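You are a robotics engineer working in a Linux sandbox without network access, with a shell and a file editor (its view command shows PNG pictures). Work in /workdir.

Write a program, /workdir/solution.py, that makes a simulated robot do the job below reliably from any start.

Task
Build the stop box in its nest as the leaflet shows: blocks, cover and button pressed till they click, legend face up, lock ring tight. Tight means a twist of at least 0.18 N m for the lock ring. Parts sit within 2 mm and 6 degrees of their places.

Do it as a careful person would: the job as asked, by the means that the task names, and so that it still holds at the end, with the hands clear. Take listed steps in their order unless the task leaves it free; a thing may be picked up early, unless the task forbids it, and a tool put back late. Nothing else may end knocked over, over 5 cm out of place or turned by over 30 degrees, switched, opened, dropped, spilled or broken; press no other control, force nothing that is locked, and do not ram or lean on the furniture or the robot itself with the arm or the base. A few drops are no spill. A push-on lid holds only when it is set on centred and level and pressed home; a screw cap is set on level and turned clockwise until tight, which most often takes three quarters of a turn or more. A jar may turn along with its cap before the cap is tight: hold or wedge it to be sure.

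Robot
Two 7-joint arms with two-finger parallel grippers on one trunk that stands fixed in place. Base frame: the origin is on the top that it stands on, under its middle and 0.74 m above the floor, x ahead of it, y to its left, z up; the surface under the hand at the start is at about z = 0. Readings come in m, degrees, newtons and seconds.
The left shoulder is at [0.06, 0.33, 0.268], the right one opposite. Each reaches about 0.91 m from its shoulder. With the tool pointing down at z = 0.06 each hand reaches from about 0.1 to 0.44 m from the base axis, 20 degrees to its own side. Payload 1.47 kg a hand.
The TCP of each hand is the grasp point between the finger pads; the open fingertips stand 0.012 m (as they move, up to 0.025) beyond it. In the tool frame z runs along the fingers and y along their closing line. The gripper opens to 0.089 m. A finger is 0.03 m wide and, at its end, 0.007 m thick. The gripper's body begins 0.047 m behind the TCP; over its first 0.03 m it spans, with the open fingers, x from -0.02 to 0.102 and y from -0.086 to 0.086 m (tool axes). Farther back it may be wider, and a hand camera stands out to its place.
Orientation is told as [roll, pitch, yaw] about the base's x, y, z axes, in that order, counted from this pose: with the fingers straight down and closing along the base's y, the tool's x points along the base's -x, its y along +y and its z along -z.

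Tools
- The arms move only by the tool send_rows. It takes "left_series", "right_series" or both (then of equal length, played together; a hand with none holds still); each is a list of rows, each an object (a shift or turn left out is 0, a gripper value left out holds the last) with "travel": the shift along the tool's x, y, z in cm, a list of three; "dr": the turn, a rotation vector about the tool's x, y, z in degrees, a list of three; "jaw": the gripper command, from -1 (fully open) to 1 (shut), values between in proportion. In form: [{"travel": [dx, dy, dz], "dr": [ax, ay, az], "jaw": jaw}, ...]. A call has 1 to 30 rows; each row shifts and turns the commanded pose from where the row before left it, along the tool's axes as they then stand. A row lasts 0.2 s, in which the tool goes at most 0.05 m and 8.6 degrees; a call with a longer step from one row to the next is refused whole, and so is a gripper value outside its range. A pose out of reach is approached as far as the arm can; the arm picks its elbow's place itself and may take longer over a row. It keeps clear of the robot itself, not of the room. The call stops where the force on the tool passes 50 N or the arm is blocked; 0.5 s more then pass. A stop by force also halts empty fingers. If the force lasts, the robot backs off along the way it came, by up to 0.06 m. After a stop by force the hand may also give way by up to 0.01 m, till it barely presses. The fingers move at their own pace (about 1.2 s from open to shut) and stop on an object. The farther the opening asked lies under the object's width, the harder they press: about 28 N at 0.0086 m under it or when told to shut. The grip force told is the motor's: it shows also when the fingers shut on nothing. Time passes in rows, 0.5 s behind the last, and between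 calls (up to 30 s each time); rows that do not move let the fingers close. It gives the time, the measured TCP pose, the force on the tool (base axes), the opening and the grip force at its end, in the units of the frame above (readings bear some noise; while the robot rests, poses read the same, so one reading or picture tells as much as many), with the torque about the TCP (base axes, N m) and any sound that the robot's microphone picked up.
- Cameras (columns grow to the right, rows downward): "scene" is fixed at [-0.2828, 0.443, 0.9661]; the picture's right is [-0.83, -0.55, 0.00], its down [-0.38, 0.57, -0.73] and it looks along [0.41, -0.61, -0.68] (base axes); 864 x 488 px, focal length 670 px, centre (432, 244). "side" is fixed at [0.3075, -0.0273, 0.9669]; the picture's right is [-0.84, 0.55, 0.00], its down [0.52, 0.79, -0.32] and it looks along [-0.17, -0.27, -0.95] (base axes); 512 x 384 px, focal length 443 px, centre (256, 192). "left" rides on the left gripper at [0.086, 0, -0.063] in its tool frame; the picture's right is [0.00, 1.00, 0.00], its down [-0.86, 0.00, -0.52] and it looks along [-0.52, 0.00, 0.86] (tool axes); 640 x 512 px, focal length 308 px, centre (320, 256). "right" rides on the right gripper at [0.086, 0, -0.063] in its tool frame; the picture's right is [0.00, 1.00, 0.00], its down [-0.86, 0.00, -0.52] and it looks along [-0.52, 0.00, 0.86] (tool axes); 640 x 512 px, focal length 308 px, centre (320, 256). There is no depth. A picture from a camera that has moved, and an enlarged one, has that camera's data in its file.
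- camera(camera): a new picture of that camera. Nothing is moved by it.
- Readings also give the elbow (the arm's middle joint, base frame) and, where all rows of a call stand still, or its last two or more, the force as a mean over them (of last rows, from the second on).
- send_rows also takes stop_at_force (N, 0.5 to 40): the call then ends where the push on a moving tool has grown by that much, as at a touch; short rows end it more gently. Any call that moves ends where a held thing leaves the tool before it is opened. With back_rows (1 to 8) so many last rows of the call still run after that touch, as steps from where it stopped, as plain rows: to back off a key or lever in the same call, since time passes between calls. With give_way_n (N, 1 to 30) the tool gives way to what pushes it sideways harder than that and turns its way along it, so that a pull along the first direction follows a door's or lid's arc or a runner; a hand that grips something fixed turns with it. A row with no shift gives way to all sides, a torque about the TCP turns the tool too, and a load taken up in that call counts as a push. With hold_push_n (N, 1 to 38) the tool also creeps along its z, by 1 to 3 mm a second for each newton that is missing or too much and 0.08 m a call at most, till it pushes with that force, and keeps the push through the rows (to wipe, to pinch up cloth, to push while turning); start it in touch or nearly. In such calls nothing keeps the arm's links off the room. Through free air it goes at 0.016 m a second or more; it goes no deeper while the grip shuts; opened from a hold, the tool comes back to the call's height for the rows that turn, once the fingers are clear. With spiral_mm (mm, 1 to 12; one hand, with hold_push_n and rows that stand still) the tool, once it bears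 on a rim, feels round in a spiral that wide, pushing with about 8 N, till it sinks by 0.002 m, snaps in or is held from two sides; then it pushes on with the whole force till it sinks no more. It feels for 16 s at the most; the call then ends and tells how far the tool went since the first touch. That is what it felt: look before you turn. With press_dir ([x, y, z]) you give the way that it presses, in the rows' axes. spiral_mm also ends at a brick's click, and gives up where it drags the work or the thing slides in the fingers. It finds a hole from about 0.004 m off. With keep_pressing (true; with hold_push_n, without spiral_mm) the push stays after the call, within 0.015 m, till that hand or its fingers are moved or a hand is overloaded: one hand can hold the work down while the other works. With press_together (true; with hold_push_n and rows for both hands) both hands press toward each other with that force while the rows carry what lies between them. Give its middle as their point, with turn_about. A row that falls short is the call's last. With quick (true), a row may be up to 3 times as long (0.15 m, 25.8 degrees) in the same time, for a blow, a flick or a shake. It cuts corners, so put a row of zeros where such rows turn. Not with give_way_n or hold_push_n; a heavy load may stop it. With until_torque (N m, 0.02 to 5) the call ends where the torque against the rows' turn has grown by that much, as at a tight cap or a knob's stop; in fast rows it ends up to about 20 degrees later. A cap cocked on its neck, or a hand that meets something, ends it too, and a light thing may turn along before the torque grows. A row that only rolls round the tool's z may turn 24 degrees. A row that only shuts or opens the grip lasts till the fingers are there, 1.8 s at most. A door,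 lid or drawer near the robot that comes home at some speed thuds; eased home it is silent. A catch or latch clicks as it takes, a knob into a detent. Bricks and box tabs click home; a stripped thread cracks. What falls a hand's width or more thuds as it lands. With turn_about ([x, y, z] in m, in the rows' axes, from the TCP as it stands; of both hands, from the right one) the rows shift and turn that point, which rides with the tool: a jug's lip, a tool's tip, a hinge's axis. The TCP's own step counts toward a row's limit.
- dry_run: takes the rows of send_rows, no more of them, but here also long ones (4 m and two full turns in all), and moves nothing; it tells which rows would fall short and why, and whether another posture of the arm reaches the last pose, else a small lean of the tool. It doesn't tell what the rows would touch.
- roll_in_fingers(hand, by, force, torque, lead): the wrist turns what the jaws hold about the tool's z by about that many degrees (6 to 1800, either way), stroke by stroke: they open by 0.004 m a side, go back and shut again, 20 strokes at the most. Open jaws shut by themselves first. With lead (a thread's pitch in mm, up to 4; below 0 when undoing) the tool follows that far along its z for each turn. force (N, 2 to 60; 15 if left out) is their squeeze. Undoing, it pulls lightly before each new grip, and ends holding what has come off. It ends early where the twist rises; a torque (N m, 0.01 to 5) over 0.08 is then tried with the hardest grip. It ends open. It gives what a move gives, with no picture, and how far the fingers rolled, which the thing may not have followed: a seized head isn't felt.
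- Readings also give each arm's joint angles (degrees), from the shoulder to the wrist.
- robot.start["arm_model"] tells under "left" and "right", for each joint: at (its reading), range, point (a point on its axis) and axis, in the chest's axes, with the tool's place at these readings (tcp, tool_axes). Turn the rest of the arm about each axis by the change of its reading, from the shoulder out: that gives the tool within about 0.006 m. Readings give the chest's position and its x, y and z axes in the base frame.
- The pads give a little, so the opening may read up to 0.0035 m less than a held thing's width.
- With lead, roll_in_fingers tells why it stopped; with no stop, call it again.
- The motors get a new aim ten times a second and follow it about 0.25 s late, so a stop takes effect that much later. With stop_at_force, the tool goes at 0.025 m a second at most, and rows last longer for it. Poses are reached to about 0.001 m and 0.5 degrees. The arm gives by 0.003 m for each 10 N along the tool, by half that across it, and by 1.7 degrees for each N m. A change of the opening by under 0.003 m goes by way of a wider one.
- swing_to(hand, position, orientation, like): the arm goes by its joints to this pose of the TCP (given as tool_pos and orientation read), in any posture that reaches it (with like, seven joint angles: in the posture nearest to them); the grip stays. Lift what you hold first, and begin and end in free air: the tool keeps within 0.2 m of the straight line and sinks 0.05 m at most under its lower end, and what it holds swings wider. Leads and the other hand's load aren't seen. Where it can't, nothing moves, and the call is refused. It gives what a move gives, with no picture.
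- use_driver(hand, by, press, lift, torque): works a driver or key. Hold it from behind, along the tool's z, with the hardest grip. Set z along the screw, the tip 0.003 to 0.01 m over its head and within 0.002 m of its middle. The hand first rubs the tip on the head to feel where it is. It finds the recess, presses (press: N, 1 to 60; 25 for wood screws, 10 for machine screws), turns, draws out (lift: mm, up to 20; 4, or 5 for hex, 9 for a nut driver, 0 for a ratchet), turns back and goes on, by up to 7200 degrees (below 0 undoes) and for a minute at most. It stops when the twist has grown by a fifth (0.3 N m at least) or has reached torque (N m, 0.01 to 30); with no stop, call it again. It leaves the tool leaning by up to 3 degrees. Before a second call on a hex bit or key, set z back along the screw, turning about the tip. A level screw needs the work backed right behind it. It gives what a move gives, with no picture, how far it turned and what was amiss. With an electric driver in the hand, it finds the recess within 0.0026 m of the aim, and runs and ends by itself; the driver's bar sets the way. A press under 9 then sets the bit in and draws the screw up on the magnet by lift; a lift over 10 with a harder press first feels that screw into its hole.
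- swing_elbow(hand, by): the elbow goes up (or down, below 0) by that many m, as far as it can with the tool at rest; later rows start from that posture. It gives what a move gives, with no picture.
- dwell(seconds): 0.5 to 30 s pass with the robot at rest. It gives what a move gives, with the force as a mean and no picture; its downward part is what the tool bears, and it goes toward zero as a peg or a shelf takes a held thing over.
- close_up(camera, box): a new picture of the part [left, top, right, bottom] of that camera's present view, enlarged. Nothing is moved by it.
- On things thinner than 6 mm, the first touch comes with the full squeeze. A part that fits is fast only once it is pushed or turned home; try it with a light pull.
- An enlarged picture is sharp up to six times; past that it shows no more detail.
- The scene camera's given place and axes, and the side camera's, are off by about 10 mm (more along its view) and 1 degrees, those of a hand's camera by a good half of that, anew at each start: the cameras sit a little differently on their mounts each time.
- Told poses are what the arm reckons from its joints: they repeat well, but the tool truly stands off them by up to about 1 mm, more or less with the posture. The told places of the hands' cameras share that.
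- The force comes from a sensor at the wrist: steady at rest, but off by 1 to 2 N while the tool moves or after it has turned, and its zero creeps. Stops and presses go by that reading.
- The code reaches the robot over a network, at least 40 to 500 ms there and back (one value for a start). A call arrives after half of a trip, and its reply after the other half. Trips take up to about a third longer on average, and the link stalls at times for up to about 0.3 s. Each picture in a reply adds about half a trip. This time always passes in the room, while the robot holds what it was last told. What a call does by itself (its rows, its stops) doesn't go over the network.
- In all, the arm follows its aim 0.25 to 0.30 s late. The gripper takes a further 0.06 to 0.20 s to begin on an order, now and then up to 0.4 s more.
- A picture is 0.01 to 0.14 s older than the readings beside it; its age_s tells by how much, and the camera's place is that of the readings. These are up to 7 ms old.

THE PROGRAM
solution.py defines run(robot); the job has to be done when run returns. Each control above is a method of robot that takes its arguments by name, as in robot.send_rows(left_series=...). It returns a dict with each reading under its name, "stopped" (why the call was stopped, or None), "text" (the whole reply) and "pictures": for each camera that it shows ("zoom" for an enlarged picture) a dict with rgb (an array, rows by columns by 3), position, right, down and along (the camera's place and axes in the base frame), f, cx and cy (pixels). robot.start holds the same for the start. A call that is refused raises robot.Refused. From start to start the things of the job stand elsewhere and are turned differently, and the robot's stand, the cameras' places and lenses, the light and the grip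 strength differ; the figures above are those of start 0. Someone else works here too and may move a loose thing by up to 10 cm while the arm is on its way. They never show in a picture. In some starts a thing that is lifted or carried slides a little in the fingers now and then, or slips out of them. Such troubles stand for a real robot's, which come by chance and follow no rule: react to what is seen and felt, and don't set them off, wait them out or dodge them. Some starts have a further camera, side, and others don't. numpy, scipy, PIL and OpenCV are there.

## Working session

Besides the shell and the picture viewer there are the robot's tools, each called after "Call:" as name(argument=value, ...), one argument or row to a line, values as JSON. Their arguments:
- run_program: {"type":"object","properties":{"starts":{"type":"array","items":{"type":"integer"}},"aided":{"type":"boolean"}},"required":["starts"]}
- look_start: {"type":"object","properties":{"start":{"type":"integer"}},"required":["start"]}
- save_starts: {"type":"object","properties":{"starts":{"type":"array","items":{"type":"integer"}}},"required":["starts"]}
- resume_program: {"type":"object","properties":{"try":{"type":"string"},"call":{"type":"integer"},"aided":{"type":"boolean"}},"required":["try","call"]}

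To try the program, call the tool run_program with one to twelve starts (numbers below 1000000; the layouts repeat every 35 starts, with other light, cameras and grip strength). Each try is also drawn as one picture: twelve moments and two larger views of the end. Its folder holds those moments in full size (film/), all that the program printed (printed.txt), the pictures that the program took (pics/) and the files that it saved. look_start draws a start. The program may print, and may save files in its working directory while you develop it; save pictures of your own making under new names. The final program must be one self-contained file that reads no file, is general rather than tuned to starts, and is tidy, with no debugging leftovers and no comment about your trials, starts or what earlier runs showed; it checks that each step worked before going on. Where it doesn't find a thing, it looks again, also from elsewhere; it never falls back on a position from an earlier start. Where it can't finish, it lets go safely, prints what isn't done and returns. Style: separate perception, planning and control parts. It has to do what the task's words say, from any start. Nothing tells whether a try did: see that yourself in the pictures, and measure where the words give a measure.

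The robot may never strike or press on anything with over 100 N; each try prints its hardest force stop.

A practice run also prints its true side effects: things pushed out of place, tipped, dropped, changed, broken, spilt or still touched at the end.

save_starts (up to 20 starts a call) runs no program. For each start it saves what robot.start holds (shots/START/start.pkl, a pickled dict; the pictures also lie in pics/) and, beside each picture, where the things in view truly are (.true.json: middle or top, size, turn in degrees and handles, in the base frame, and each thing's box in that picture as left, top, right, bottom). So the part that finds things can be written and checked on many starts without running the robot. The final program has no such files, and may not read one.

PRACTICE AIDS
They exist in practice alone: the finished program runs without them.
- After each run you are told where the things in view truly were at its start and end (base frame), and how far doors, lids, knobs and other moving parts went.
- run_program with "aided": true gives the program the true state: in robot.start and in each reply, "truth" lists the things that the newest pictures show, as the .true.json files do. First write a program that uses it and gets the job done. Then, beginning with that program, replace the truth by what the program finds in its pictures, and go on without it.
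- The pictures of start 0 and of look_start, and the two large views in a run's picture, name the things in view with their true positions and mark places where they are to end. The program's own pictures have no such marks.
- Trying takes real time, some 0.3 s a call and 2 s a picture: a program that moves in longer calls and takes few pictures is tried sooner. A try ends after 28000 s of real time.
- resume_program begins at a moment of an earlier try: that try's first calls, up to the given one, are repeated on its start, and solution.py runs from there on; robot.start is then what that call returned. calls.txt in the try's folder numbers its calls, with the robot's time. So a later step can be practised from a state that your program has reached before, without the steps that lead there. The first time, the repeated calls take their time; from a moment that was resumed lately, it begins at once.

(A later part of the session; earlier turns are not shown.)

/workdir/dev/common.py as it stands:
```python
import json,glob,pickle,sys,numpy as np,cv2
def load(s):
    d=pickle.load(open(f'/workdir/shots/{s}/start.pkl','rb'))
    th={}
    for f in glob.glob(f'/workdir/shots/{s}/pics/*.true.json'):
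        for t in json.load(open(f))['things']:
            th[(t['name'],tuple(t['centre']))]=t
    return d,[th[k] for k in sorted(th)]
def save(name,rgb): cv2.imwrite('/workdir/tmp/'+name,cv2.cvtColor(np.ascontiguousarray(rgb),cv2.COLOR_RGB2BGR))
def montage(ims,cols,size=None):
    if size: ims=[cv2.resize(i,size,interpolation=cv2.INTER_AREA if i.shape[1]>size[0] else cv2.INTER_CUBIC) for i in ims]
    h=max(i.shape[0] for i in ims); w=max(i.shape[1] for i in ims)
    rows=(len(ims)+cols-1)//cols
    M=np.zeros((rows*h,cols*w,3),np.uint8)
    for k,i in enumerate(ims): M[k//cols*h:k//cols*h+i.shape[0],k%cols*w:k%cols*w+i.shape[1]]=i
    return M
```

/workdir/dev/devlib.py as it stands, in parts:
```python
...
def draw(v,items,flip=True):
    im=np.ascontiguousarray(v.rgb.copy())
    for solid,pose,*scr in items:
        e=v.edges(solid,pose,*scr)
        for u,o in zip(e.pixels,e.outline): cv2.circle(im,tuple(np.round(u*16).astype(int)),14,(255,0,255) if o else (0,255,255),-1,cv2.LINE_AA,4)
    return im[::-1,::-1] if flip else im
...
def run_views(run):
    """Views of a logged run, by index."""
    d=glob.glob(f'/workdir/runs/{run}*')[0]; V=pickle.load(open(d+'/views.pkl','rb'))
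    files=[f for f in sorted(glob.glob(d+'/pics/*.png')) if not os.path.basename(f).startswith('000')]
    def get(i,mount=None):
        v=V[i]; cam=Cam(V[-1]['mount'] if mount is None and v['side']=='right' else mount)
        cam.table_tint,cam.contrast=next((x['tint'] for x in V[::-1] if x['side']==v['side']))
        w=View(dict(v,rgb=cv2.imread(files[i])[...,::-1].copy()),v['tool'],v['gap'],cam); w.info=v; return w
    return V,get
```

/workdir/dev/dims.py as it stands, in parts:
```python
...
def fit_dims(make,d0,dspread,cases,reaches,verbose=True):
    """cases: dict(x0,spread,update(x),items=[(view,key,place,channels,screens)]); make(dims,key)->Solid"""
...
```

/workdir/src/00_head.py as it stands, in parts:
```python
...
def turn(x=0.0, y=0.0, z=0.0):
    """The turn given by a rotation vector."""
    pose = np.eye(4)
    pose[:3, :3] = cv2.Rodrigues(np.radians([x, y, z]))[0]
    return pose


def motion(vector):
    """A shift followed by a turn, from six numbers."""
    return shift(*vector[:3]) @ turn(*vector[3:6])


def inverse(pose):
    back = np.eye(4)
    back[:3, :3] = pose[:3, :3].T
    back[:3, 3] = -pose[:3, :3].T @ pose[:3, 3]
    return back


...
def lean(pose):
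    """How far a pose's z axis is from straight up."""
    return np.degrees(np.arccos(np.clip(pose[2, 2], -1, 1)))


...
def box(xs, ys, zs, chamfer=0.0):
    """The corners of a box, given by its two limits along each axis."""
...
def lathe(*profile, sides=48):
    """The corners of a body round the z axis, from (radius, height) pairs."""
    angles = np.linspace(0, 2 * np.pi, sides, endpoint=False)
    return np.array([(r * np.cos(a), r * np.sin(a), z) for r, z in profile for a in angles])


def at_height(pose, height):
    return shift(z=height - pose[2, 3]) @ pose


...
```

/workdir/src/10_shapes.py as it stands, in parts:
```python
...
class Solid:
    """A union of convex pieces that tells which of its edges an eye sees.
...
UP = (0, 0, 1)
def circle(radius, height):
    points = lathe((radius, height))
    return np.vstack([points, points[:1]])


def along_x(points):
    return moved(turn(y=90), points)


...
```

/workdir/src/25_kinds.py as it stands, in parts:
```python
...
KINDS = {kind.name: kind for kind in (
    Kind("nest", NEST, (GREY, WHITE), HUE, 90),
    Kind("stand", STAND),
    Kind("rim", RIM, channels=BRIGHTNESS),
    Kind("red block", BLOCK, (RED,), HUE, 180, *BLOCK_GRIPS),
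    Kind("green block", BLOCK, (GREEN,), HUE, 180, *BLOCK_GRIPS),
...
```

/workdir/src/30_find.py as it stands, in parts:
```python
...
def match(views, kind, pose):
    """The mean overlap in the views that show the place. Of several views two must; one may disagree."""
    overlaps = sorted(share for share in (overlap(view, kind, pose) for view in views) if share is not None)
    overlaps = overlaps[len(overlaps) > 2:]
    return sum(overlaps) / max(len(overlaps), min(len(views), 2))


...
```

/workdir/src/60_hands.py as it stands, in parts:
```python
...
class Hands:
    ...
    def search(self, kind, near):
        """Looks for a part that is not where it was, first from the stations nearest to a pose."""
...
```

```bash
cd /workdir; ls runs | grep 028; tail -n 22 runs/028_start3/log.txt | cut -c1-210; echo ------; tail -n 12 runs/028_start10/log.txt | cut -c1-210
```

```text
028_start0
028_start1
028_start10
028_start2
028_start3
028_start4
028_start5
028_start6
028_start7
028_start8
thing gland [ 413.64  232.62    0.   -120.  ] 0.9
thing cover [ 288.49 -302.12    0.     24.  ] 0.9
thing legend [308.7  189.44  16.     0.  ] 0.83
thing ring [316.82  -2.93   0.     0.  ] 0.69
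thing button [ 153.16 -127.93   -0.      0.  ] 0.95
STEP red block
GRASP red block right [ 416.07 -138.42    0.     36.  ] tilt 30 12 False
    49.5 r send_ 11 [ 283.3 -116.   328.7  -90.1] F [2.2 4.5 0.5] tz -0.02 gap 88.9 0.0 J [-33   2 130 132]
    51.3 r send_ 1 [ 283.3 -116.   328.7  -90.1] F [2.2 4.4 0.5] tz -0.02 gap 32.4 0.0 J [-33   2 130 132]
    57.0 r swing 0 [ 413.2 -133.8  329.6  125.9] F [ 0.7  3.4 -0.2] tz -0.2 gap 32.4 0.1 J [-14   1 118 -74]
    59.9 r send_ 10 [ 413.6 -134.5  103.   125.9] F [ 0.9  3.3 -0.4] tz -0.21 gap 32.4 0.0 J [  3   0 138 -54]
view 10
settle red block 0.88 [ 0. -2.]
fit red block [-0.38  1.06  0.   -0.    0.    1.99] 1.0
truth red block err [-0.31 -1.36  0.  ] yaw -0.0 tilt 0 lean 0.0 [0.0, 0.044]
    61.5 r send_ 1 [ 412.3 -135.5  102.7  127.9] F [ 0.6  3.4 -0.2] tz -0.21 gap 32.4 0.1 J [  2   0 140 -55]
    64.7 r send_ 12 [ 412.2 -135.6   47.7  127.9] F [ 0.  -0.2  0.1] tz 0.01 gap 32.4 0.0 J [ 11   0 140 -48]
    66.2 r send_ 1 [ 412.1 -135.6   47.8  127.9] F [ 0.  -0.3  0.2] tz 0.02 gap 12.1 22.9 J [ 11   0 140 -48]
    67.7 r send_ 4 [ 412.1 -135.8  103.3  127.9] F [ 0.  -0.2 -0.3] tz 0.01 gap 12.1 22.6 J [  2   1 140 -55]
    71.0 r send_ 12 [ 412.4 -136.2  400.2  128. ] F [-0.2  0.2 -0.3] tz 0.01 gap 12.1 22.9 J [-14   5 108 -82]
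    72.1 r send_ 1 [ 412.4 -135.9  400.4  128. ] F [-0.1 -0.2 -0.3] tz 0.01 gap 12.1 23.0 J [-14   5 108 -82]
real time 72
------
    85.4 r send_ 12 [ 415.4 -172.9   47.5  109.9] F [-0.2 -0.2 -0.2] tz 0.03 gap 52.0 0.1 J [ 12   0 138 -42]
    86.9 r send_ 1 [ 415.4 -172.8   47.6  109.9] F [ 0.  -0.2  0. ] tz 0.02 gap 34.0 27.3 J [ 12   0 138 -42]
    88.5 r send_ 4 [ 414.9 -173.1  102.1  109.9] F [-0.1  0.1 -0.2] tz 0.02 gap 34.0 27.7 J [  4   1 137 -48]
    91.7 r send_ 12 [ 415.3 -173.8  399.1  109.9] F [ 0.2 -0.2 -0.7] tz -0.01 gap 34.0 27.2 J [-11   4 104 -70]
    94.1 r swing 0 [369.9  84.7 259.4  60.1] F [ 0.1  0.5 -0.6] tz 0.01 gap 34.0 27.9 J [40  2 55 -5]
    96.5 r send_ 8 [371.   84.4  78.   60.1] F [0.  0.2 0.1] tz 0.01 gap 34.0 28.0 J [44  1 77 -4]
    98.0 r send_ 4 [370.5  84.2  59.5  60.1] F [-0.1  0.3  0. ] tz 0.02 gap 34.0 27.5 J [46  2 78 -4]
    100.4 r send_ 10 [370.8  84.3  47.8  60.1] F [0.3 0.2 0.2] tz -0.02 gap 34.0 28.3 J [47  2 78 -4] stopped in row 9 (right hand): the force on the tool changed by as much as was asked; the commanded pose now
    101.8 r send_ 1 [370.7  84.3  47.8  60.1] F [0.  0.1 0. ] tz 0.0 gap 52.0 0.1 J [47  2 78 -4]
    103.3 r send_ 4 [370.5  84.  102.7  60.1] F [-0.1 -0.3 -0.1] tz -0.01 gap 52.0 0.0 J [42  2 76 -4]
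    105.4 r send_ 7 [371.   83.9 260.   60.1] F [ 0.  -0.1 -0.3] tz -0.01 gap 52.0 0.0 J [40  3 55 -5]
real time 92
```

```bash
cd /workdir; awk '/STEP red/{f=1} f' runs/028_start6/log.txt | cut -c1-230 | head -n 50
```

```text
STEP red block
GRASP red block right [ 412.26 -198.85    0.    102.  ] tilt 0 34 True
    53.4 r send_ 4 [ 332.5 -364.7  150.5  -89.8] F [3.5 1.1 1.2] tz -0.06 gap 88.7 0.1 J [-35   2 161  82]
    55.0 r send_ 1 [ 332.7 -364.8  150.3  -89.8] F [3.5 1.1 1. ] tz -0.05 gap 48.8 0.0 J [-34   2 161  82]
    60.0 r swing 0 [ 410.6 -192.5  149.6  101.8] F [2.9 0.8 1.1] tz -0.05 gap 48.8 0.1 J [-12  -2 143 -80]
    61.6 r send_ 2 [ 410.8 -192.1  109.4  101.8] F [3.1 0.9 1. ] tz -0.05 gap 48.8 0.0 J [ -6  -2 146 -80]
view 10
settle red block 0.9 [ 0. -1.]
fit red block [-0.52  0.29  0.    0.    0.    0.29] 1.0
truth red block err [-0.26  0.44  0.  ] yaw 0.3 tilt 0 lean 0.0 [0.0, 0.044]
    63.7 r send_ 1 [ 411.2 -193.4  109.2  102.3] F [3.  0.9 1. ] tz -0.05 gap 48.8 0.0 J [ -7  -2 146 -80]
    67.0 r send_ 12 [ 411.1 -193.2   54.6  102.4] F [ 0.2 -0.1  0.2] tz 0.0 gap 48.8 0.0 J [  2  -2 148 -81]
    68.6 r send_ 1 [ 411.1 -193.2   54.8  102.4] F [0.  0.  0.3] tz 0.0 gap 34.0 27.9 J [  2  -2 148 -81]
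    70.2 r send_ 4 [ 410.9 -193.   109.8  102.3] F [ 0.2  0.  -0.3] tz 0.0 gap 34.0 27.8 J [ -7  -2 146 -81]
    71.5 r send_ 2 [ 410.5 -193.1  150.4  102.3] F [ 0.2  0.1 -0.1] tz 0.0 gap 34.0 28.1 J [-12  -2 143 -80]
    75.8 r swing 0 [ 332.8 -356.3  149.8  -90. ] F [ 0.8 -0.1 -0.1] tz 0.0 gap 34.0 28.1 J [-34   1 161  84]
    77.2 r send_ 1 [ 332.3 -355.9  127.2  -89.9] F [ 0.1  0.3 -0.3] tz 0.0 gap 34.0 27.9 J [-32   1 163  84]
    78.8 r send_ 4 [ 332.5 -356.   112.7  -89.9] F [ 0.2  0.2 -0.1] tz 0.01 gap 34.0 27.9 J [-29   1 165  84]
view 11
fit red block [-0.36 -0.    0.28  0.03  0.48 -0.03] 0.81
fit rim [ 0.41  0.11  0.    0.    0.   -0.12] 1.0
truth red block err [0.31 0.22 0.  ] yaw 0.1 tilt 0 lean 0.6 [0.058, 0.102]
    80.4 r send_ 1 [ 332.5 -357.   112.5  -89.9] F [ 0.1  0.  -0.2] tz 0.0 gap 34.0 27.6 J [-29   0 165  83]
    84.6 r send_ 25 [ 332.9 -356.6   80.8  -89.9] F [0. 0. 0.] tz 0.0 gap 0.0 20.4 J [-23   0 167  83] stopped in row 18 (right hand): the held thing left the tool; the commanded pose is now the measured one
SLIPPED red block
    86.1 r send_ 3 [ 332.9 -356.7  150.2  -89.9] F [ 0.   0.  -0.1] tz -0.01 gap 0.0 20.2 J [-35   1 161  83]
    88.3 r send_ 1 [ 332.7 -356.6  150.2  -89.9] F [ 0.2  0.1 -0.1] tz 0.01 gap 88.5 0.2 J [-35   1 161  83]
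    91.1 r swing 0 [ 299.7 -399.9  380.    -9.9] F [ 1.3  0.6 -0.3] tz -0.04 gap 88.5 0.0 J [-54   0 136  -7]
view 12
    93.5 r swing 0 [ 360.1 -229.7  380.7   -0.2] F [1.7 0.2 0.1] tz -0.02 gap 88.5 0.0 J [-30   0 120  19]
view 13
    96.7 r swing 0 [ 379.9 -480.3  380.2  -25. ] F [1.  0.5 0.1] tz -0.06 gap 88.5 0.0 J [-39   0 132   0]
view 14
    98.7 r swing 0 [ 340.1 -519.9  380.1  -20. ] F [1.5 0.4 0.7] tz -0.01 gap 88.5 0.2 J [-26   1 117 -15]
view 15
    101.1 r swing 0 [ 199.9 -519.4  379.9  -60.2] F [ 0.5  0.2 -0.4] tz -0.03 gap 88.5 0.1 J [-63   0 142   9]
view 16
    105.4 r swing 0 [ 250.1 -149.8  380.4   45. ] F [ 1.   0.5 -0.6] tz 0.01 gap 88.5 0.0 J [-58   1 140  -3]
view 17
    107.8 r swing 0 [400.5 -50.1 379.9  35.1] F [ 1.1  0.7 -0.2] tz 0.0 gap 88.5 0.1 J [-22   0 120   6]
view 18
    110.0 r swing 0 [339.5  60.5 379.6  19.8] F [1.4 0.6 0.2] tz -0.02 gap 88.5 0.1 J [ 2  3 90 35]
view 19
    112.3 r swing 0 [199.7 120.  379.4  70.3] F [ 0.3  0.2 -0.4] tz 0.01 gap 88.5 0.0 J [-16   3 115   3]
view 20
    114.0 r send_ 1 [200.2 119.9 379.6  70.1] F [ 0.4  0.6 -0.7] tz 0.01 gap 88.5 0.1 J [-16   3 115   3]
real time 101
```

```bash
cd /workdir; for s in 0 1 2 4 5 7 8; do echo "== $s"; grep -E 'STEP|insert|tighten|NOT|SLIP|press' runs/028_start$s/log.txt | sed -E 's/insert .*short by/i/; s/STEP /\n/; s/press ([0-9]+) at/p\1:/' | tr '\n' ' ' | sed -E 's/ (red|green|gland|cover|legend|ring|button)/\n\1/g' | cut -c1-260; echo; done
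```

```text
== 0

red block i 0.4 
green block i 0.9 
red block i 1.5 
gland i 1.2 
cover i 6.0 i 5.8 i 7.8 i 6.7 i 7.2 i 7.7 i 2.2 
legend i 13.2 i 14.2 i 13.6 i 13.6 i 4.2 
ring i 0.5 tighten 0.0 0.26 0.01 
button i 7.4 i 8.1 i 6.9 i 8.3 i 0.0 p2: 0.8 p3: 0.8 p3: 0.8 p4: 0.8 p4: 0.8 p6: 0.8 p8: 0.8 NOT SEATED
button 

== 1

red block i 1.2 
green block i 1.4 NOT SEATED
green block 
red block i 1.4 
gland i 22.4 i 18.3 i 22.4 i 23.9 i 22.9 i 22.4 i 21.9 i 2.9 i 3.1 i 2.9 i 3.6 i 3.2 i 2.8 i 2.8 i 2.7 i 3.1 i 5.2 i 7.6 i 2.7 
gland i 21.0 i 22.2 i 22.5 i 22.5 i 21.5 i 22.2 i 23.4 i 24.1 i 23.6 i 23.6 i 23.5 i 24.0 i 18.6 i 2.7 i 2.9 i 2.5 NOT SEATED
gland 
cover i 3.3 i 2.3 
legend i 4.5 
ring i 0.8 tighten 0.0 0.26 -0.01 
button i 7.8 i 8.0 i 0.5 p2: 0.7 p3: 0.7 NOT SEATED
button 

== 2

red block i 0.6 
green block i 0.8 
red block i 1.1 
gland SLIPPED
gland 
gland 
gland i 20.9 i 20.6 i 22.6 i 20.6 i 20.7 i 20.3 i 20.6 i 20.2 i 19.8 i 18.3 i 14.8 i 15.9 i 14.4 i 14.6 i 14.9 i 17.3 i 14.8 i 15.8 i 14.3 
gland i 2.4 NOT SEATED
gland 
cover i 1.8 
legend i 3.1 
ring i -0.0 tighten 0.0 0.27 -0.01 
button i 7.4 i 7.6 i 7.5 i 7.3 i 0.1 p2: 0.4 p3: 0.4 p3: 0.4 p4: 0.4 NOT SEATED
button 

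== 4

red block i 0.6 
green block i 1.1 
red block i 0.9 
gland i 2.1 
cover i 1.6 
legend i 3.4 
ring i -0.1 tighten 0.0 0.31 -0.01 
button i 7.5 i 7.5 i 6.8 i 7.7 i 7.2 i 7.5 i -0.1 p2: 0.5 p3: 0.6 NOT SEATED
button 

== 5

red block i 0.7 
green block i 0.6 
red block i 0.7 
gland i 1.5 
cover i 1.4 
legend i 3.6 
ring i -0.1 tighten -0.01 0.25 0.0 
button i 6.8 i 7.1 i -0.4 p2: 0.3 p3: 0.3 p3: 0.3 p4: 0.3 p4: 0.3 p6: 0.3 p8: 0.2 NOT SEATED
button 

== 7

red block i 1.0 
green block i 6.9 i 7.2 i 1.0 
red block i 1.5 
gland i 20.9 i 2.6 i 2.8 i 2.6 i 5.0 i 4.2 i 6.7 i 5.4 i 8.5 i 6.6 i 8.6 i 9.1 i 9.3 i 9.3 i 11.8 i 14.5 i 13.6 i 14.3 i 14.1 
gland i 2.3 
cover i 3.1 i 2.1 
legend i 13.0 i 13.5 i 3.3 
ring i -0.0 tighten 0.01 0.3 -0.01 
button i 7.3 i -0.2 p2: -0.0 NOT SEATED
button 

== 8

red block i 1.2 
green block i 1.2 
red block i 1.2 
gland i 21.5 i 2.1 NOT SEATED
gland 
cover i 2.1 
legend i 3.8 
ring i 0.4 tighten 0.0 0.31 0.0 
button i -0.4 p2: 0.3 p3: 0.3 p3: 0.4 NOT SEATED
button 
```

```bash
cd /workdir/dev; cat > ins.py <<'E'
import sys,re,glob,numpy as np
np.set_printoptions(precision=2,suppress=True)
out={}
for d in sorted(sum((glob.glob(f'/workdir/runs/{r}_start*') for r in sys.argv[1:]),[])):
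    L=open(d+'/log.txt').read().split('\n'); box=-90; fit=None; cur=None
    for i,l in enumerate(L):
        if l.startswith('STEP'): name=l[5:]
        m=re.match(r'\s+[\d.]+ r \w+ \d+ \[\s*(\S+)\s+(\S+)\s+(\S+)\s+(\S+?)\s*\]',l)
        if m: hd=float(m[4])
        if l.startswith('fit '+name if 'name' in dir() else 'zz') and L[i+1].startswith(('fit rim','fit cover')):
            fit=[float(x) for x in re.search(r'\[(.*)\]',l)[1].split()]; cur=[d.split('/')[-1],fit,[]]; out.setdefault(name.split()[-1],[]).append(cur)
        if l.startswith('insert'):
            o=[float(x) for x in re.findall(r'-?\d+\.?\d*(?:e-?\d+)?',l.replace('float64',''))]
            a=np.radians(box-hd); cur[2].append((np.cos(a)*o[0]-np.sin(a)*o[1],np.sin(a)*o[0]+np.cos(a)*o[1],o[2])); cur.append(hd)
for n,cs in out.items():
    print(n)
    for c in cs:
        if not c[2]: continue
        lim={'block':3,'gland':4,'cover':3.5,'legend':5,'ring':1.5,'button':3}[n]
        w=next((k for k,t in enumerate(c[2]) if t[2]<lim),None)
        print('  ',c[0].replace('start','s'),'fit x %.1f y %.1f z %.1f p %.1f'%(c[1][0],c[1][1],c[1][2],c[1][4]),'hd %d'%c[3],'win',w,None if w is None else np.array(c[2][w]))
E
python3 ins.py 027 028 | awk '/^block/{b=1} /^gland/{b=0} !(b && /win 0/)'
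```

```text
block
   028_s7 fit x 1.0 y -0.3 z -0.6 p 0.3 hd -90 win 2 [-0.8 -0.   1. ]
gland
   027_s0 fit x 0.0 y 0.3 z -0.5 p 0.1 hd 89 win 8 [1.2 0.  1.1]
   027_s27 fit x 0.4 y -0.1 z -1.0 p 0.2 hd 90 win 1 [-0.6  0.   1.5]
   028_s0 fit x 0.1 y -0.2 z -0.6 p 0.2 hd 90 win 0 [ 0.  -0.   1.2]
   028_s1 fit x 2.2 y -0.1 z -1.9 p -0.7 hd -90 win 7 [1.2 0.  2.9]
   028_s1 fit x 2.1 y -0.1 z -2.2 p -0.6 hd -89 win 13 [ 1.8 -0.   2.7]
   028_s2 fit x 2.7 y -0.1 z -4.5 p -1.0 hd -89 win None None
   028_s2 fit x 1.9 y -0.1 z -1.4 p -1.1 hd -89 win 0 [0.  0.  2.4]
   028_s4 fit x 1.8 y -0.4 z -1.2 p -0.6 hd -90 win 0 [0.  0.  2.1]
   028_s5 fit x 0.6 y -0.1 z -0.5 p -0.7 hd -89 win 0 [0.  0.  1.5]
   028_s7 fit x 1.4 y -0.1 z -1.6 p -0.5 hd -90 win 1 [0.6 0.  2.6]
   028_s7 fit x 1.9 y -0.1 z -1.7 p -0.6 hd -90 win 0 [0.  0.  2.3]
   028_s8 fit x 2.0 y 0.4 z -1.3 p -1.2 hd -89 win 1 [ 0.6 -0.   2.1]
cover
   027_s0 fit x 0.7 y 0.3 z -2.0 p -0.1 hd 0 win 0 [0. 0. 2.]
   027_s27 fit x 0.1 y -0.1 z -1.8 p 0.0 hd 0 win 1 [-0.  -0.8  1.9]
   028_s0 fit x 0.0 y -0.3 z -1.4 p 0.6 hd 0 win 6 [-0.69 -0.4   2.2 ]
   028_s1 fit x 0.3 y -0.1 z -2.0 p -0.1 hd 0 win 0 [0.  0.  3.3]
   028_s2 fit x 0.9 y -0.2 z 2.0 p -0.7 hd 0 win 0 [0.  0.  1.8]
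   028_s4 fit x 0.9 y -0.4 z -0.8 p 0.2 hd 0 win 0 [0.  0.  1.6]
   028_s5 fit x -0.1 y -0.1 z -0.8 p 0.6 hd 0 win 0 [ 0.  -0.   1.4]
   028_s7 fit x 0.6 y -0.3 z -1.7 p 0.1 hd 0 win 0 [0.  0.  3.1]
   028_s8 fit x 1.8 y 0.3 z -1.7 p -0.5 hd 0 win 0 [ 0.  -0.   2.1]
legend
   027_s0 fit x -0.5 y 0.4 z -0.4 p -0.5 hd 89 win 0 [ 0.  -0.   4.3]
   027_s27 fit x -0.9 y -0.1 z -0.5 p -0.3 hd 90 win 1 [-0.8  0.   3.8]
   028_s0 fit x 0.4 y -0.2 z -0.5 p -0.4 hd 90 win 4 [0.4  0.69 4.2 ]
   028_s1 fit x 0.2 y -0.2 z -0.9 p -0.6 hd 0 win 0 [0.  0.  4.5]
   028_s2 fit x -0.4 y -0.3 z 0.3 p -0.7 hd 0 win 0 [0.  0.  3.1]
   028_s4 fit x -0.3 y -0.4 z 0.2 p -0.6 hd 0 win 0 [0.  0.  3.4]
   028_s5 fit x -0.2 y -0.1 z 0.1 p -0.4 hd 90 win 0 [-0.   0.   3.6]
   028_s7 fit x -0.6 y -0.3 z -0.2 p -0.8 hd 0 win 2 [0.01 0.8  3.3 ]
   028_s8 fit x -0.6 y 0.3 z -0.2 p -0.8 hd 0 win 0 [ 0.  -0.   3.8]
ring
   027_s0 fit x -0.7 y 0.3 z -0.4 p 0.5 hd -15 win 0 [0.  0.  0.1]
   027_s27 fit x -0.4 y -0.1 z -0.1 p 0.6 hd 45 win 0 [ 0.  -0.   0.2]
   028_s0 fit x -0.6 y -0.2 z -0.4 p 0.7 hd -15 win 0 [0.  0.  0.5]
   028_s1 fit x 0.1 y -0.1 z -0.5 p 0.6 hd 0 win 0 [0.  0.  0.8]
   028_s2 fit x -0.5 y -0.2 z -0.1 p 0.4 hd 0 win 0 [ 0. -0. -0.]
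   028_s4 fit x -1.0 y -0.3 z 0.4 p 0.3 hd 0 win 0 [ 0.   0.  -0.1]
   028_s5 fit x 0.1 y -0.2 z 0.7 p 0.4 hd -14 win 0 [ 0.   0.  -0.1]
   028_s7 fit x -0.5 y -0.2 z -0.8 p 0.2 hd 0 win 0 [ 0. -0. -0.]
   028_s8 fit x 0.6 y 0.3 z -0.5 p 0.2 hd -14 win 0 [0.  0.  0.4]
button
   028_s0 fit x 0.0 y -0.2 z -0.9 p -0.0 hd -15 win 4 [-0.68  0.18  0.  ]
   028_s1 fit x 0.5 y -0.1 z -2.0 p 0.1 hd 0 win 2 [-0.01  0.7   0.5 ]
   028_s2 fit x 0.5 y -0.2 z -1.3 p 0.1 hd 0 win 4 [-0.61  0.34  0.1 ]
   028_s4 fit x 0.0 y -0.3 z -0.4 p -0.0 hd 0 win 6 [-0.6  -0.36 -0.1 ]
   028_s5 fit x -0.8 y -0.2 z -0.2 p 0.4 hd -15 win 2 [-0.18  0.68 -0.4 ]
   028_s7 fit x 0.5 y -0.3 z -1.8 p -0.0 hd 0 win 1 [ 0.01 -0.7  -0.2 ]
   028_s8 fit x 1.3 y 0.3 z -1.4 p 0.0 hd -15 win 0 [ 0.   0.  -0.4]
```

```bash
cd /workdir; awk '/STEP button/{f=1} f' runs/028_start5/log.txt | cut -c1-200 | tail -n 36; awk '/STEP gland/{f=1} /STEP cover/{f=0} f' runs/028_start2/log.txt | cut -c1-200 | grep -v 'insert' | head -n 62 | tail -n 52 | cut -c1-170
```

```text
    495.5 r send_ 1 [ 234.  -365.6  137.4  -15.3] F [ 0.1 -0.1 -0.1] tz -0.01 gap 39.6 27.6 J [-66  -3 177   6]
    498.4 r send_ 12 [ 233.8 -365.   121.4  -15.3] F [-0.5 -0.1  0.4] tz 0.0 gap 39.6 27.7 J [-64  -3 179   6] stopped in row 11 (right hand): the force on the tool changed by as much as was asked; th
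insert (0, 0) short by 6.8
    499.4 r send_ 1 [ 234.1 -365.1  124.5  -15.3] F [ 0.1 -0.1 -0.4] tz -0.01 gap 39.6 27.1 J [-64  -3 178   6]
    500.4 r send_ 1 [ 233.8 -365.   124.2  -15.3] F [ 0.2 -0.1 -0.5] tz -0.01 gap 39.6 27.5 J [-65  -3 179   6]
    501.8 r send_ 5 [ 234.  -365.1  121.7  -15.3] F [-0.7  0.2  0.3] tz 0.0 gap 39.6 26.7 J [-64  -3 179   6] stopped in row 4 (right hand): the force on the tool changed by as much as was asked; the 
insert (np.float64(0.7), np.float64(0.0)) short by 7.1
    502.8 r send_ 1 [ 234.8 -365.9  124.8  -15.3] F [-0.1  0.  -0.2] tz 0.01 gap 39.6 27.9 J [-64  -3 179   6]
    503.8 r send_ 1 [ 234.  -364.7  124.4  -14.8] F [-0.3  0.  -0.4] tz 0.02 gap 39.6 26.9 J [-64  -3 178   6]
    505.7 r send_ 6 [ 233.5 -364.8  114.2  -14.8] F [ 0.   0.  -0.1] tz -0.01 gap 39.6 27.5 J [-62  -3 180   6]
insert (np.float64(-0.7), np.float64(8.572527594031472e-17)) short by -0.4
    507.1 r send_ 1 [ 233.5 -364.8  114.2  -14.8] F [ 0.  -0.2  0.1] tz -0.01 gap 51.9 0.0 J [-62  -3 180   6]
    508.3 r send_ 2 [ 234.8 -364.4  144.6  -14.8] F [0.1 0.1 0.2] tz 0.0 gap 51.9 0.1 J [-65  -2 175   6]
    510.0 r send_ 1 [ 234.3 -364.7  144.2  -14.8] F [0.  0.  0.2] tz -0.01 gap 0.0 23.0 J [-65  -3 175   6]
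    511.2 r send_ 2 [ 233.2 -364.4  135.6  -14.8] F [ 0.  -0.1  0.2] tz 0.0 gap 0.0 22.4 J [-66  -3 177   6]
    513.2 r send_ 17 [ 233.7 -364.7  131.5  -14.8] F [-0.1  0.   0.4] tz -0.01 gap 0.0 22.3 J [-66  -3 178   6] stopped in row 7 (right hand): the force on the tool changed by as much as was asked; th
press 2 at 0.3
    514.5 r send_ 13 [ 233.8 -364.8  131.5  -14.8] F [-0.3  0.   0.5] tz 0.01 gap 0.0 21.8 J [-65  -3 178   6] stopped in row 3 (right hand): the force on the tool changed by as much as was asked; the
press 3 at 0.3
    516.0 r send_ 13 [ 233.6 -365.2  131.5  -15.3] F [-0.2  0.3  0.7] tz 0.0 gap 0.0 22.1 J [-65  -3 178   6] stopped in row 4 (right hand): the force on the tool changed by as much as was asked; the 
press 3 at 0.3
    517.7 r send_ 13 [ 233.5 -364.7  131.5  -15.3] F [-0.3 -0.1  1. ] tz 0.0 gap 0.0 21.7 J [-66  -3 178   6] stopped in row 5 (right hand): the force on the tool changed by as much as was asked; the 
press 4 at 0.3
    519.4 r send_ 13 [ 233.5 -364.7  131.5  -15.3] F [-0.2  0.2  0.9] tz 0.0 gap 0.0 22.4 J [-66  -3 178   6] stopped in row 5 (right hand): the force on the tool changed by as much as was asked; the 
press 4 at 0.3
    521.1 r send_ 13 [ 233.4 -364.6  131.5  -15.3] F [-0.3  0.2  1. ] tz 0.0 gap 0.0 21.9 J [-66  -3 178   6] stopped in row 5 (right hand): the force on the tool changed by as much as was asked; the 
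press 6 at 0.3
    523.2 r send_ 13 [ 233.4 -364.8  131.4  -15.3] F [-0.5 -0.1  1.6] tz 0.01 gap 0.0 22.3 J [-66  -3 178   6] stopped in row 7 (right hand): the force on the tool changed by as much as was asked; the
press 8 at 0.2
    524.4 r send_ 2 [ 232.5 -364.4  162.1  -15.3] F [-0.3  0.1  0.3] tz 0.0 gap 0.0 22.7 J [-68  -2 174   6] heard: snap
view 36
truth button err [ 0.15  0.49 -1.  ] yaw 7.8 tilt 0 lean 0.0 [0.079, 0.107]
fit button [ 0.16 -0.5   2.84  0.    0.    0.  ] 0.98
NOT SEATED button
    526.3 r send_ 4 [ 232.4 -364.   260.4  -15.3] F [-0.1  0.1 -0.2] tz 0.0 gap 0.0 22.9 J [-65  -2 157   6]
real time 459
GRASP gland right [ 345.69 -232.43    0.    176.37] tilt 0 23.1 True
    164.6 r send_ 3 [ 347.3 -234.6  150.2  -24.1] F [0.1 0.2 0.2] tz 0.02 gap 38.1 0.0 J [-27   2 156  42]
    166.1 r swing 0 [ 324.  -231.2  150.    -3.5] F [ 0.1  0.2 -0.4] tz 0.01 gap 38.1 0.1 J [-32   1 160  24]
    167.8 r send_ 3 [ 324.2 -231.2   83.    -3.5] F [0.3 0.5 0.1] tz 0.02 gap 38.1 0.0 J [-22   1 165  24]
view 20
settle gland 0.91 [1. 0.]
fit gland [-0.01  0.02  0.    0.    0.   -0.1 ] 0.84
truth gland err [-0.29  0.35  0.3 ] yaw 0.3 tilt 0 lean 0.0 [0.0, 0.021]
    170.0 r send_ 1 [ 324.7 -230.8   82.8   -3.5] F [ 0.2  0.5 -0.1] tz 0.01 gap 38.1 0.1 J [-22   1 165  24]
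    173.2 r send_ 12 [ 324.9 -231.    27.5   -3.5] F [0.  0.1 0.4] tz 0.02 gap 38.1 0.0 J [ -8   1 167  24]
    174.8 r send_ 1 [ 324.9 -231.    27.6   -3.5] F [0.3 0.  0.6] tz 0.01 gap 22.8 27.8 J [ -8   1 167  24]
    176.4 r send_ 4 [ 324.5 -231.    82.7   -3.5] F [-0.1  0.2  0.2] tz 0.01 gap 0.0 8.2 J [-22   1 165  24]
SLIPPED gland
    177.3 r send_ 3 [ 325.9 -230.4   83.3   -3.5] F [0.6 0.1 0.8] tz 0.01 gap 0.0 22.4 J [-21   1 165  24] stopped in row 1 (right hand): the held thing left the tool; th
    179.5 r send_ 1 [ 324.8 -230.6   82.5   -3.5] F [0.  0.  0.3] tz 0.0 gap 88.7 0.0 J [-21   1 165  24]
    181.6 r swing 0 [ 360.1 -230.3  379.8   -0.1] F [ 0.2 -0.3  0. ] tz 0.0 gap 88.7 0.1 J [-30   0 120  18]
view 21
    183.6 r swing 0 [ 249.9 -149.7  380.5   45. ] F [-0.1 -0.1  0. ] tz 0.01 gap 88.7 0.2 J [-58   1 140  -3]
view 22
thing cover [ 195.5  -492.53    0.     36.  ] 0.88
thing legend [358.13 -61.33  16.     0.  ] 0.84
thing ring [ 302.3  -574.55    0.      0.  ] 0.72
thing button [ 489.46 -424.8     0.      0.  ] 0.95
thing gland [ 340.76 -240.93    0.     96.  ] 0.86
STEP gland
GRASP gland right [ 340.76 -240.93    0.     96.  ] tilt 0 23.1 True
    186.0 r send_ 1 [ 250.1 -150.   380.1   44.9] F [ 0.  -0.2  0.2] tz 0.0 gap 37.6 0.1 J [-58   1 141  -3]
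    188.4 r swing 0 [ 338.7 -219.6  150.3   95.8] F [ 0.  -0.3  0.4] tz -0.01 gap 37.6 0.0 J [-28  -1 157 -74]
    190.0 r send_ 3 [ 339.2 -219.6   82.6   95.7] F [-0.2  0.   0. ] tz -0.01 gap 37.6 0.0 J [-18  -1 162 -74]
view 23
settle gland 0.88 [-1.25  2.93]
fit gland [ 0.08 -0.26  0.   -0.    0.    0.1 ] 0.84
truth gland err [-0.42 -1.26  0.3 ] yaw 0.1 tilt 0 lean 0.0 [0.0, 0.021]
    192.3 r send_ 1 [ 338.2 -220.    82.7   95.2] F [-0.2 -0.4 -0.2] tz 0.01 gap 37.6 0.0 J [-18  -1 162 -74]
    195.5 r send_ 12 [ 338.2 -219.9   27.4   95.2] F [-0.1 -0.1  0.5] tz 0.0 gap 37.6 0.1 J [ -5  -1 164 -74]
    197.2 r send_ 1 [ 338.  -220.    27.5   95.2] F [0.1 0.  0.6] tz -0.01 gap 22.8 27.9 J [ -5  -1 164 -74]
    198.7 r send_ 4 [ 337.9 -219.7   82.9   95.2] F [ 0.2  0.  -0.2] tz -0.01 gap 22.8 27.6 J [-18  -1 162 -74]
    200.2 r send_ 3 [ 337.3 -219.7  150.1   95.2] F [ 0.2 -0.1 -0.1] tz -0.01 gap 22.8 27.8 J [-28   0 157 -73]
    204.1 r swing 0 [ 332.2 -419.6  150.   -89.8] F [0.5 0.1 0. ] tz -0.01 gap 20.1 28.3 J [-31   1 159  71]
    205.5 r send_ 2 [ 332.6 -418.9  101.3  -89.8] F [0.1 0.  0.2] tz 0.0 gap 20.1 28.0 J [-24   1 163  71]
    207.1 r send_ 4 [ 332.5 -419.7   86.2  -89.8] F [ 0.   0.  -0.4] tz 0.0 gap 20.1 27.8 J [-21   1 164  71]
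view 24
fit gland [ 1.54  0.33 -2.27 -0.08 -0.26  0.14] 0.33
fit gland [  3.17   0.13  -3.59  -0.06 -18.11   0.01] 0.36
    209.0 r send_ 3 [ 331.9 -419.3  150.5  -89.8] F [-0.2 -0.2 -0.4] tz -0.01 gap 20.1 27.7 J [-32   1 159  71]
    211.4 r swing 0 [ 356.2 -216.5  150.4   20.2] F [-0.1  0.3 -0.1] tz 0.0 gap 20.1 28.0 J [-24   0 154   0]
    213.3 r send_ 4 [ 356.2 -217.1   57.1   20. ] F [ 0.2  0.3 -0.3] tz 0.01 gap 20.1 28.3 J [ -9   1 160   0]
    214.9 r send_ 4 [ 356.4 -216.9   39.7   20. ] F [-0.2  0.2  0.1] tz 0.0 gap 20.1 28.0 J [ -5   1 160   0]
    217.0 r send_ 10 [ 356.4 -217.1   30.9   20. ] F [-0.2 -0.3  0.4] tz 0.0 gap 20.1 28.1 J [ -3   1 160   0] stopped in row 7 (right hand): the force on the tool change
    218.4 r send_ 1 [ 356.4 -217.1   30.9   20. ] F [ 0.  -0.2 -0.1] tz 0.0 gap 37.6 0.0 J [ -3   1 160   0]
    220.0 r send_ 4 [ 356.6 -216.8   86.1   20. ] F [ 0.1 -0.1 -0.3] tz 0.0 gap 37.6 0.1 J [-14   1 158   0]
STEP gland
```

```bash
cd /workdir/dev; cat > g4.py <<'E'
from devlib import *
V,get=run_views('028_start4')
ims=[]
for name,ks in (('gland',(1,)),('cover',(0,1)),('legend',(1,)),('button',(1,2))):
    L=[(i,T) for i,d in enumerate(V) for n,T in d.get('items',[]) if n==name]
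    for k in ks:
        i,T=L[k-3] ; v=get(i); ims.append(draw(v,[(KINDS[name].solid,T)]))
save('a.png',montage(ims,3,(640,512)))
E
python3 g4.py
```

```text
(no output)
```

View /workdir/tmp/a.png

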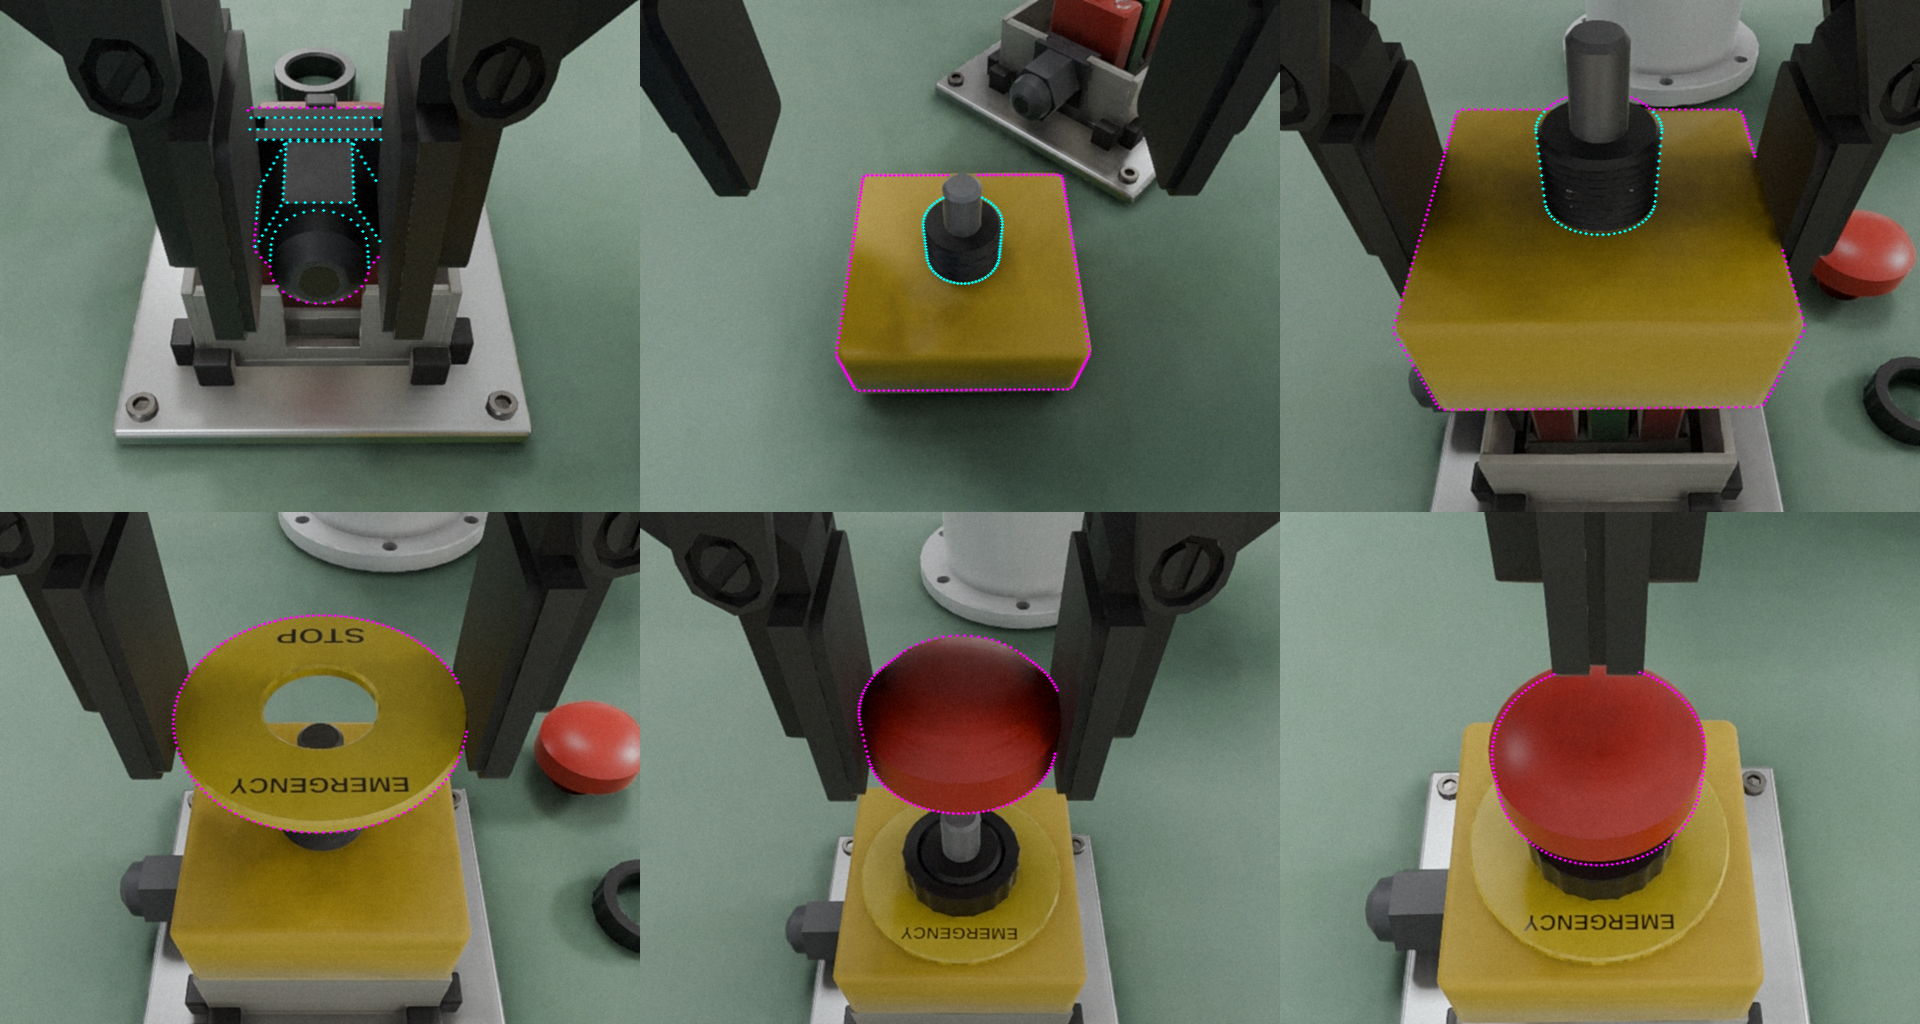

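```bash
cd /workdir/dev; cat > d2.py <<'E'
from dims import *
name=sys.argv[1]
def gland(d,key=0):
    a,b,c,e,w,h,R,L,r,l1,r2,l2,zc=d
    return Solid([box((a, b), (-w, w), (0, h)), box((c, e), (-w, w), (0, h)),
               along_x(lathe((R, e), (R, L), sides=6) @ turn(z=30)[:3, :3]) + (0, 0, zc),
               along_x(lathe((r, L), (r, l1), (r2, l2), sides=32)) + (0, 0, zc)],
              blanks=[box((b-.1, c+.1), (-9.7, 9.7), (0, h))], creases=True)
M={'gland':(gland,[-4.7,-1.7,1.7,4.7,13,20.6,11.55,20.7,8.5,25.7,4.5,28.7,10.3],[1,.05,.05,1,1,1,1,1,1,2,2,2,1],14.5),
 'block':(lambda d,k=0:Solid([box((-d[0], d[0]), (-d[1], d[1]), (0, d[2]), d[3])], blanks=[box((-2.5, 2.5), (-4, 4), (39, 44))]),[6,17,40,.8],[1,1,1,.5],10),
 'cover':(lambda d,k=0:Solid([box((-d[0], d[0]), (-d[0], d[0]), (d[1], d[2]), d[3]), lathe((d[4], d[2]), (d[4], d[5]), (d[6], 47), sides=32)],blanks=[lathe((5, 47), (5, 61), sides=12)]),[34,6,32,1,11,46,10],[1,1,1,.5,1,.3,.5],29),
 'legend':(lambda d,k=0:Solid([lathe((d[0]-d[1], 0), (d[0], d[1]), (d[0], d[2]-d[1]), (d[0]-d[1], d[2]), sides=72)]),[29,.6,3],[1,.3,.3],62),
 'ring':(lambda d,k=0:Solid([lathe((d[0], 0), (d[0], d[1]))], marks=[(circle(d[2], d[1]), UP)],bore=(circle(10, 0), circle(10, 10)), creases=True),[16.1,10,12.6],[1,.3,1],65),
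 'button':(lambda d,k=0:Solid([lathe((d[0], d[1]), (d[0], d[2]), (15, d[3]), (8, d[4]), (2, 28), sides=64),lathe((d[5], 0), (d[5], d[1]), sides=32)]),[20,12,21,26,27.7,10],[1,2,2,1,.2,1],79)}
make,d0,ds,seat=M[name]; cases=[]
for run in sorted(glob.glob('/workdir/runs/02[78]_start*')):
    V,get=run_views(os.path.basename(run)+'/'[:0]) if 0 else run_views(os.path.basename(run))
    for i,d in enumerate(V):
        for n,T in d.get('items',[]):
            if name in n and d['side']=='right' and lean(T)<3:
                v=get(i); z=T[2,3]; mode='table' if round(z,1) in (0,16) else 'seat' if abs(z-seat)<1.5 else 'hand'
                if mode=='seat' and name in('gland','block'): continue
                if mode=='seat': T=at_height(T,seat)
                per=KINDS[n].period
                sp=[2,2,.25,.01,.01,2 if per else .01] if mode!='hand' else [2,2,2,.3,.3,1 if per else .01]
                scr=[]
                cases.append(dict(x0=np.zeros(6),spread=sp,mode=mode,run=run[-10:],T=T,v=v,items=[(v,0,lambda x,B=inverse(v.pose)@T:B@motion(x),KINDS[n].channels,scr)]))
print(len(cases))
d,xs=fit_dims(make,np.array(d0,float),ds,cases,(1.2,1,.7,.5,.5,.4),verbose=False); print(name,d)
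for mode in ('table','seat','hand'):
    X=np.array([x for c,x in zip(cases,xs) if c['mode']==mode])
    if len(X): print(mode,len(X),'mean',X.mean(0),'sd',X.std(0))
E
sed -i "s#d=glob.glob(f'/workdir/runs/{run}\*')\[0\]#d=f'/workdir/runs/{run}'#" devlib.py
(for n in gland block ring; do OMP_NUM_THREADS=1 python3 d2.py $n; done > ../tmp/o1.txt 2>&1 &  for n in cover legend button; do OMP_NUM_THREADS=1 python3 d2.py $n; done > ../tmp/o2.txt 2>&1; wait); cat ../tmp/o1.txt ../tmp/o2.txt
```

```text
37
gland [-4.69 -1.71  1.7   4.65 13.08 20.75 11.67 21.06  8.71 26.06  3.73 29.21 10.06]
table 25 mean [-0.04 -0.    0.01  0.    0.   -0.02] sd [0.07 0.05 0.07 0.   0.   0.1 ]
hand 12 mean [-1.1   0.05 -0.94  0.   -0.11 -0.03] sd [0.8  0.06 0.34 0.01 0.06 0.09]
77
block [ 6.05 17.09 40.45  1.1 ]
table 44 mean [ 0.03  0.    0.    0.   -0.    0.01] sd [0.13 0.05 0.09 0.   0.   0.07]
hand 33 mean [-0.06 -0.   -0.31 -0.03 -0.02  0.04] sd [0.04 0.01 0.05 0.05 0.02 0.09]
25
ring [16.08  9.99 12.36]
table 9 mean [ 0.   -0.   -0.02  0.   -0.   -0.  ] sd [0.03 0.03 0.09 0.   0.   0.  ]
seat 7 mean [-0.04  0.21  0.02 -0.   -0.    0.  ] sd [0.35 0.38 0.07 0.   0.   0.  ]
hand 9 mean [ 0.19 -0.01  0.21  0.01  0.02 -0.  ] sd [0.01 0.01 0.02 0.02 0.02 0.  ]
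30
cover [34.16  5.15 33.42  1.47 11.08 45.61 10.07]
table 12 mean [-0.08 -0.02  0.05  0.    0.    0.06] sd [0.12 0.15 0.3  0.   0.   0.48]
seat 9 mean [-0.61 -0.01 -0.04 -0.    0.   -0.1 ] sd [0.28 0.36 0.13 0.   0.   0.25]
hand 9 mean [-0.63 -0.   -1.32 -0.   -0.26  0.  ] sd [0.34 0.03 0.07 0.03 0.13 0.07]
27
legend [29.23  0.55  2.87]
table 9 mean [-0.12 -0.11  0.15 -0.    0.   -0.  ] sd [0.08 0.07 0.19 0.   0.   0.  ]
seat 9 mean [-0.38  0.24 -0.13  0.   -0.    0.  ] sd [0.23 0.33 0.13 0.   0.   0.  ]
hand 9 mean [-0.6  -0.   -0.5   0.02  0.01  0.  ] sd [0.03 0.02 0.05 0.01 0.01 0.  ]
26
button [20.19 12.55 21.48 26.54 27.7  10.44]
table 12 mean [ 0.05 -0.09 -0.04  0.   -0.   -0.  ] sd [0.19 0.2  0.15 0.   0.   0.  ]
seat 7 mean [-0.28 -0.15  0.08 -0.    0.    0.  ] sd [0.26 0.25 0.11 0.   0.   0.  ]
hand 7 mean [-0.54  0.01 -0.97  0.01  0.01  0.  ] sd [0.03 0.02 0.05 0.04 0.01 0.  ]
```

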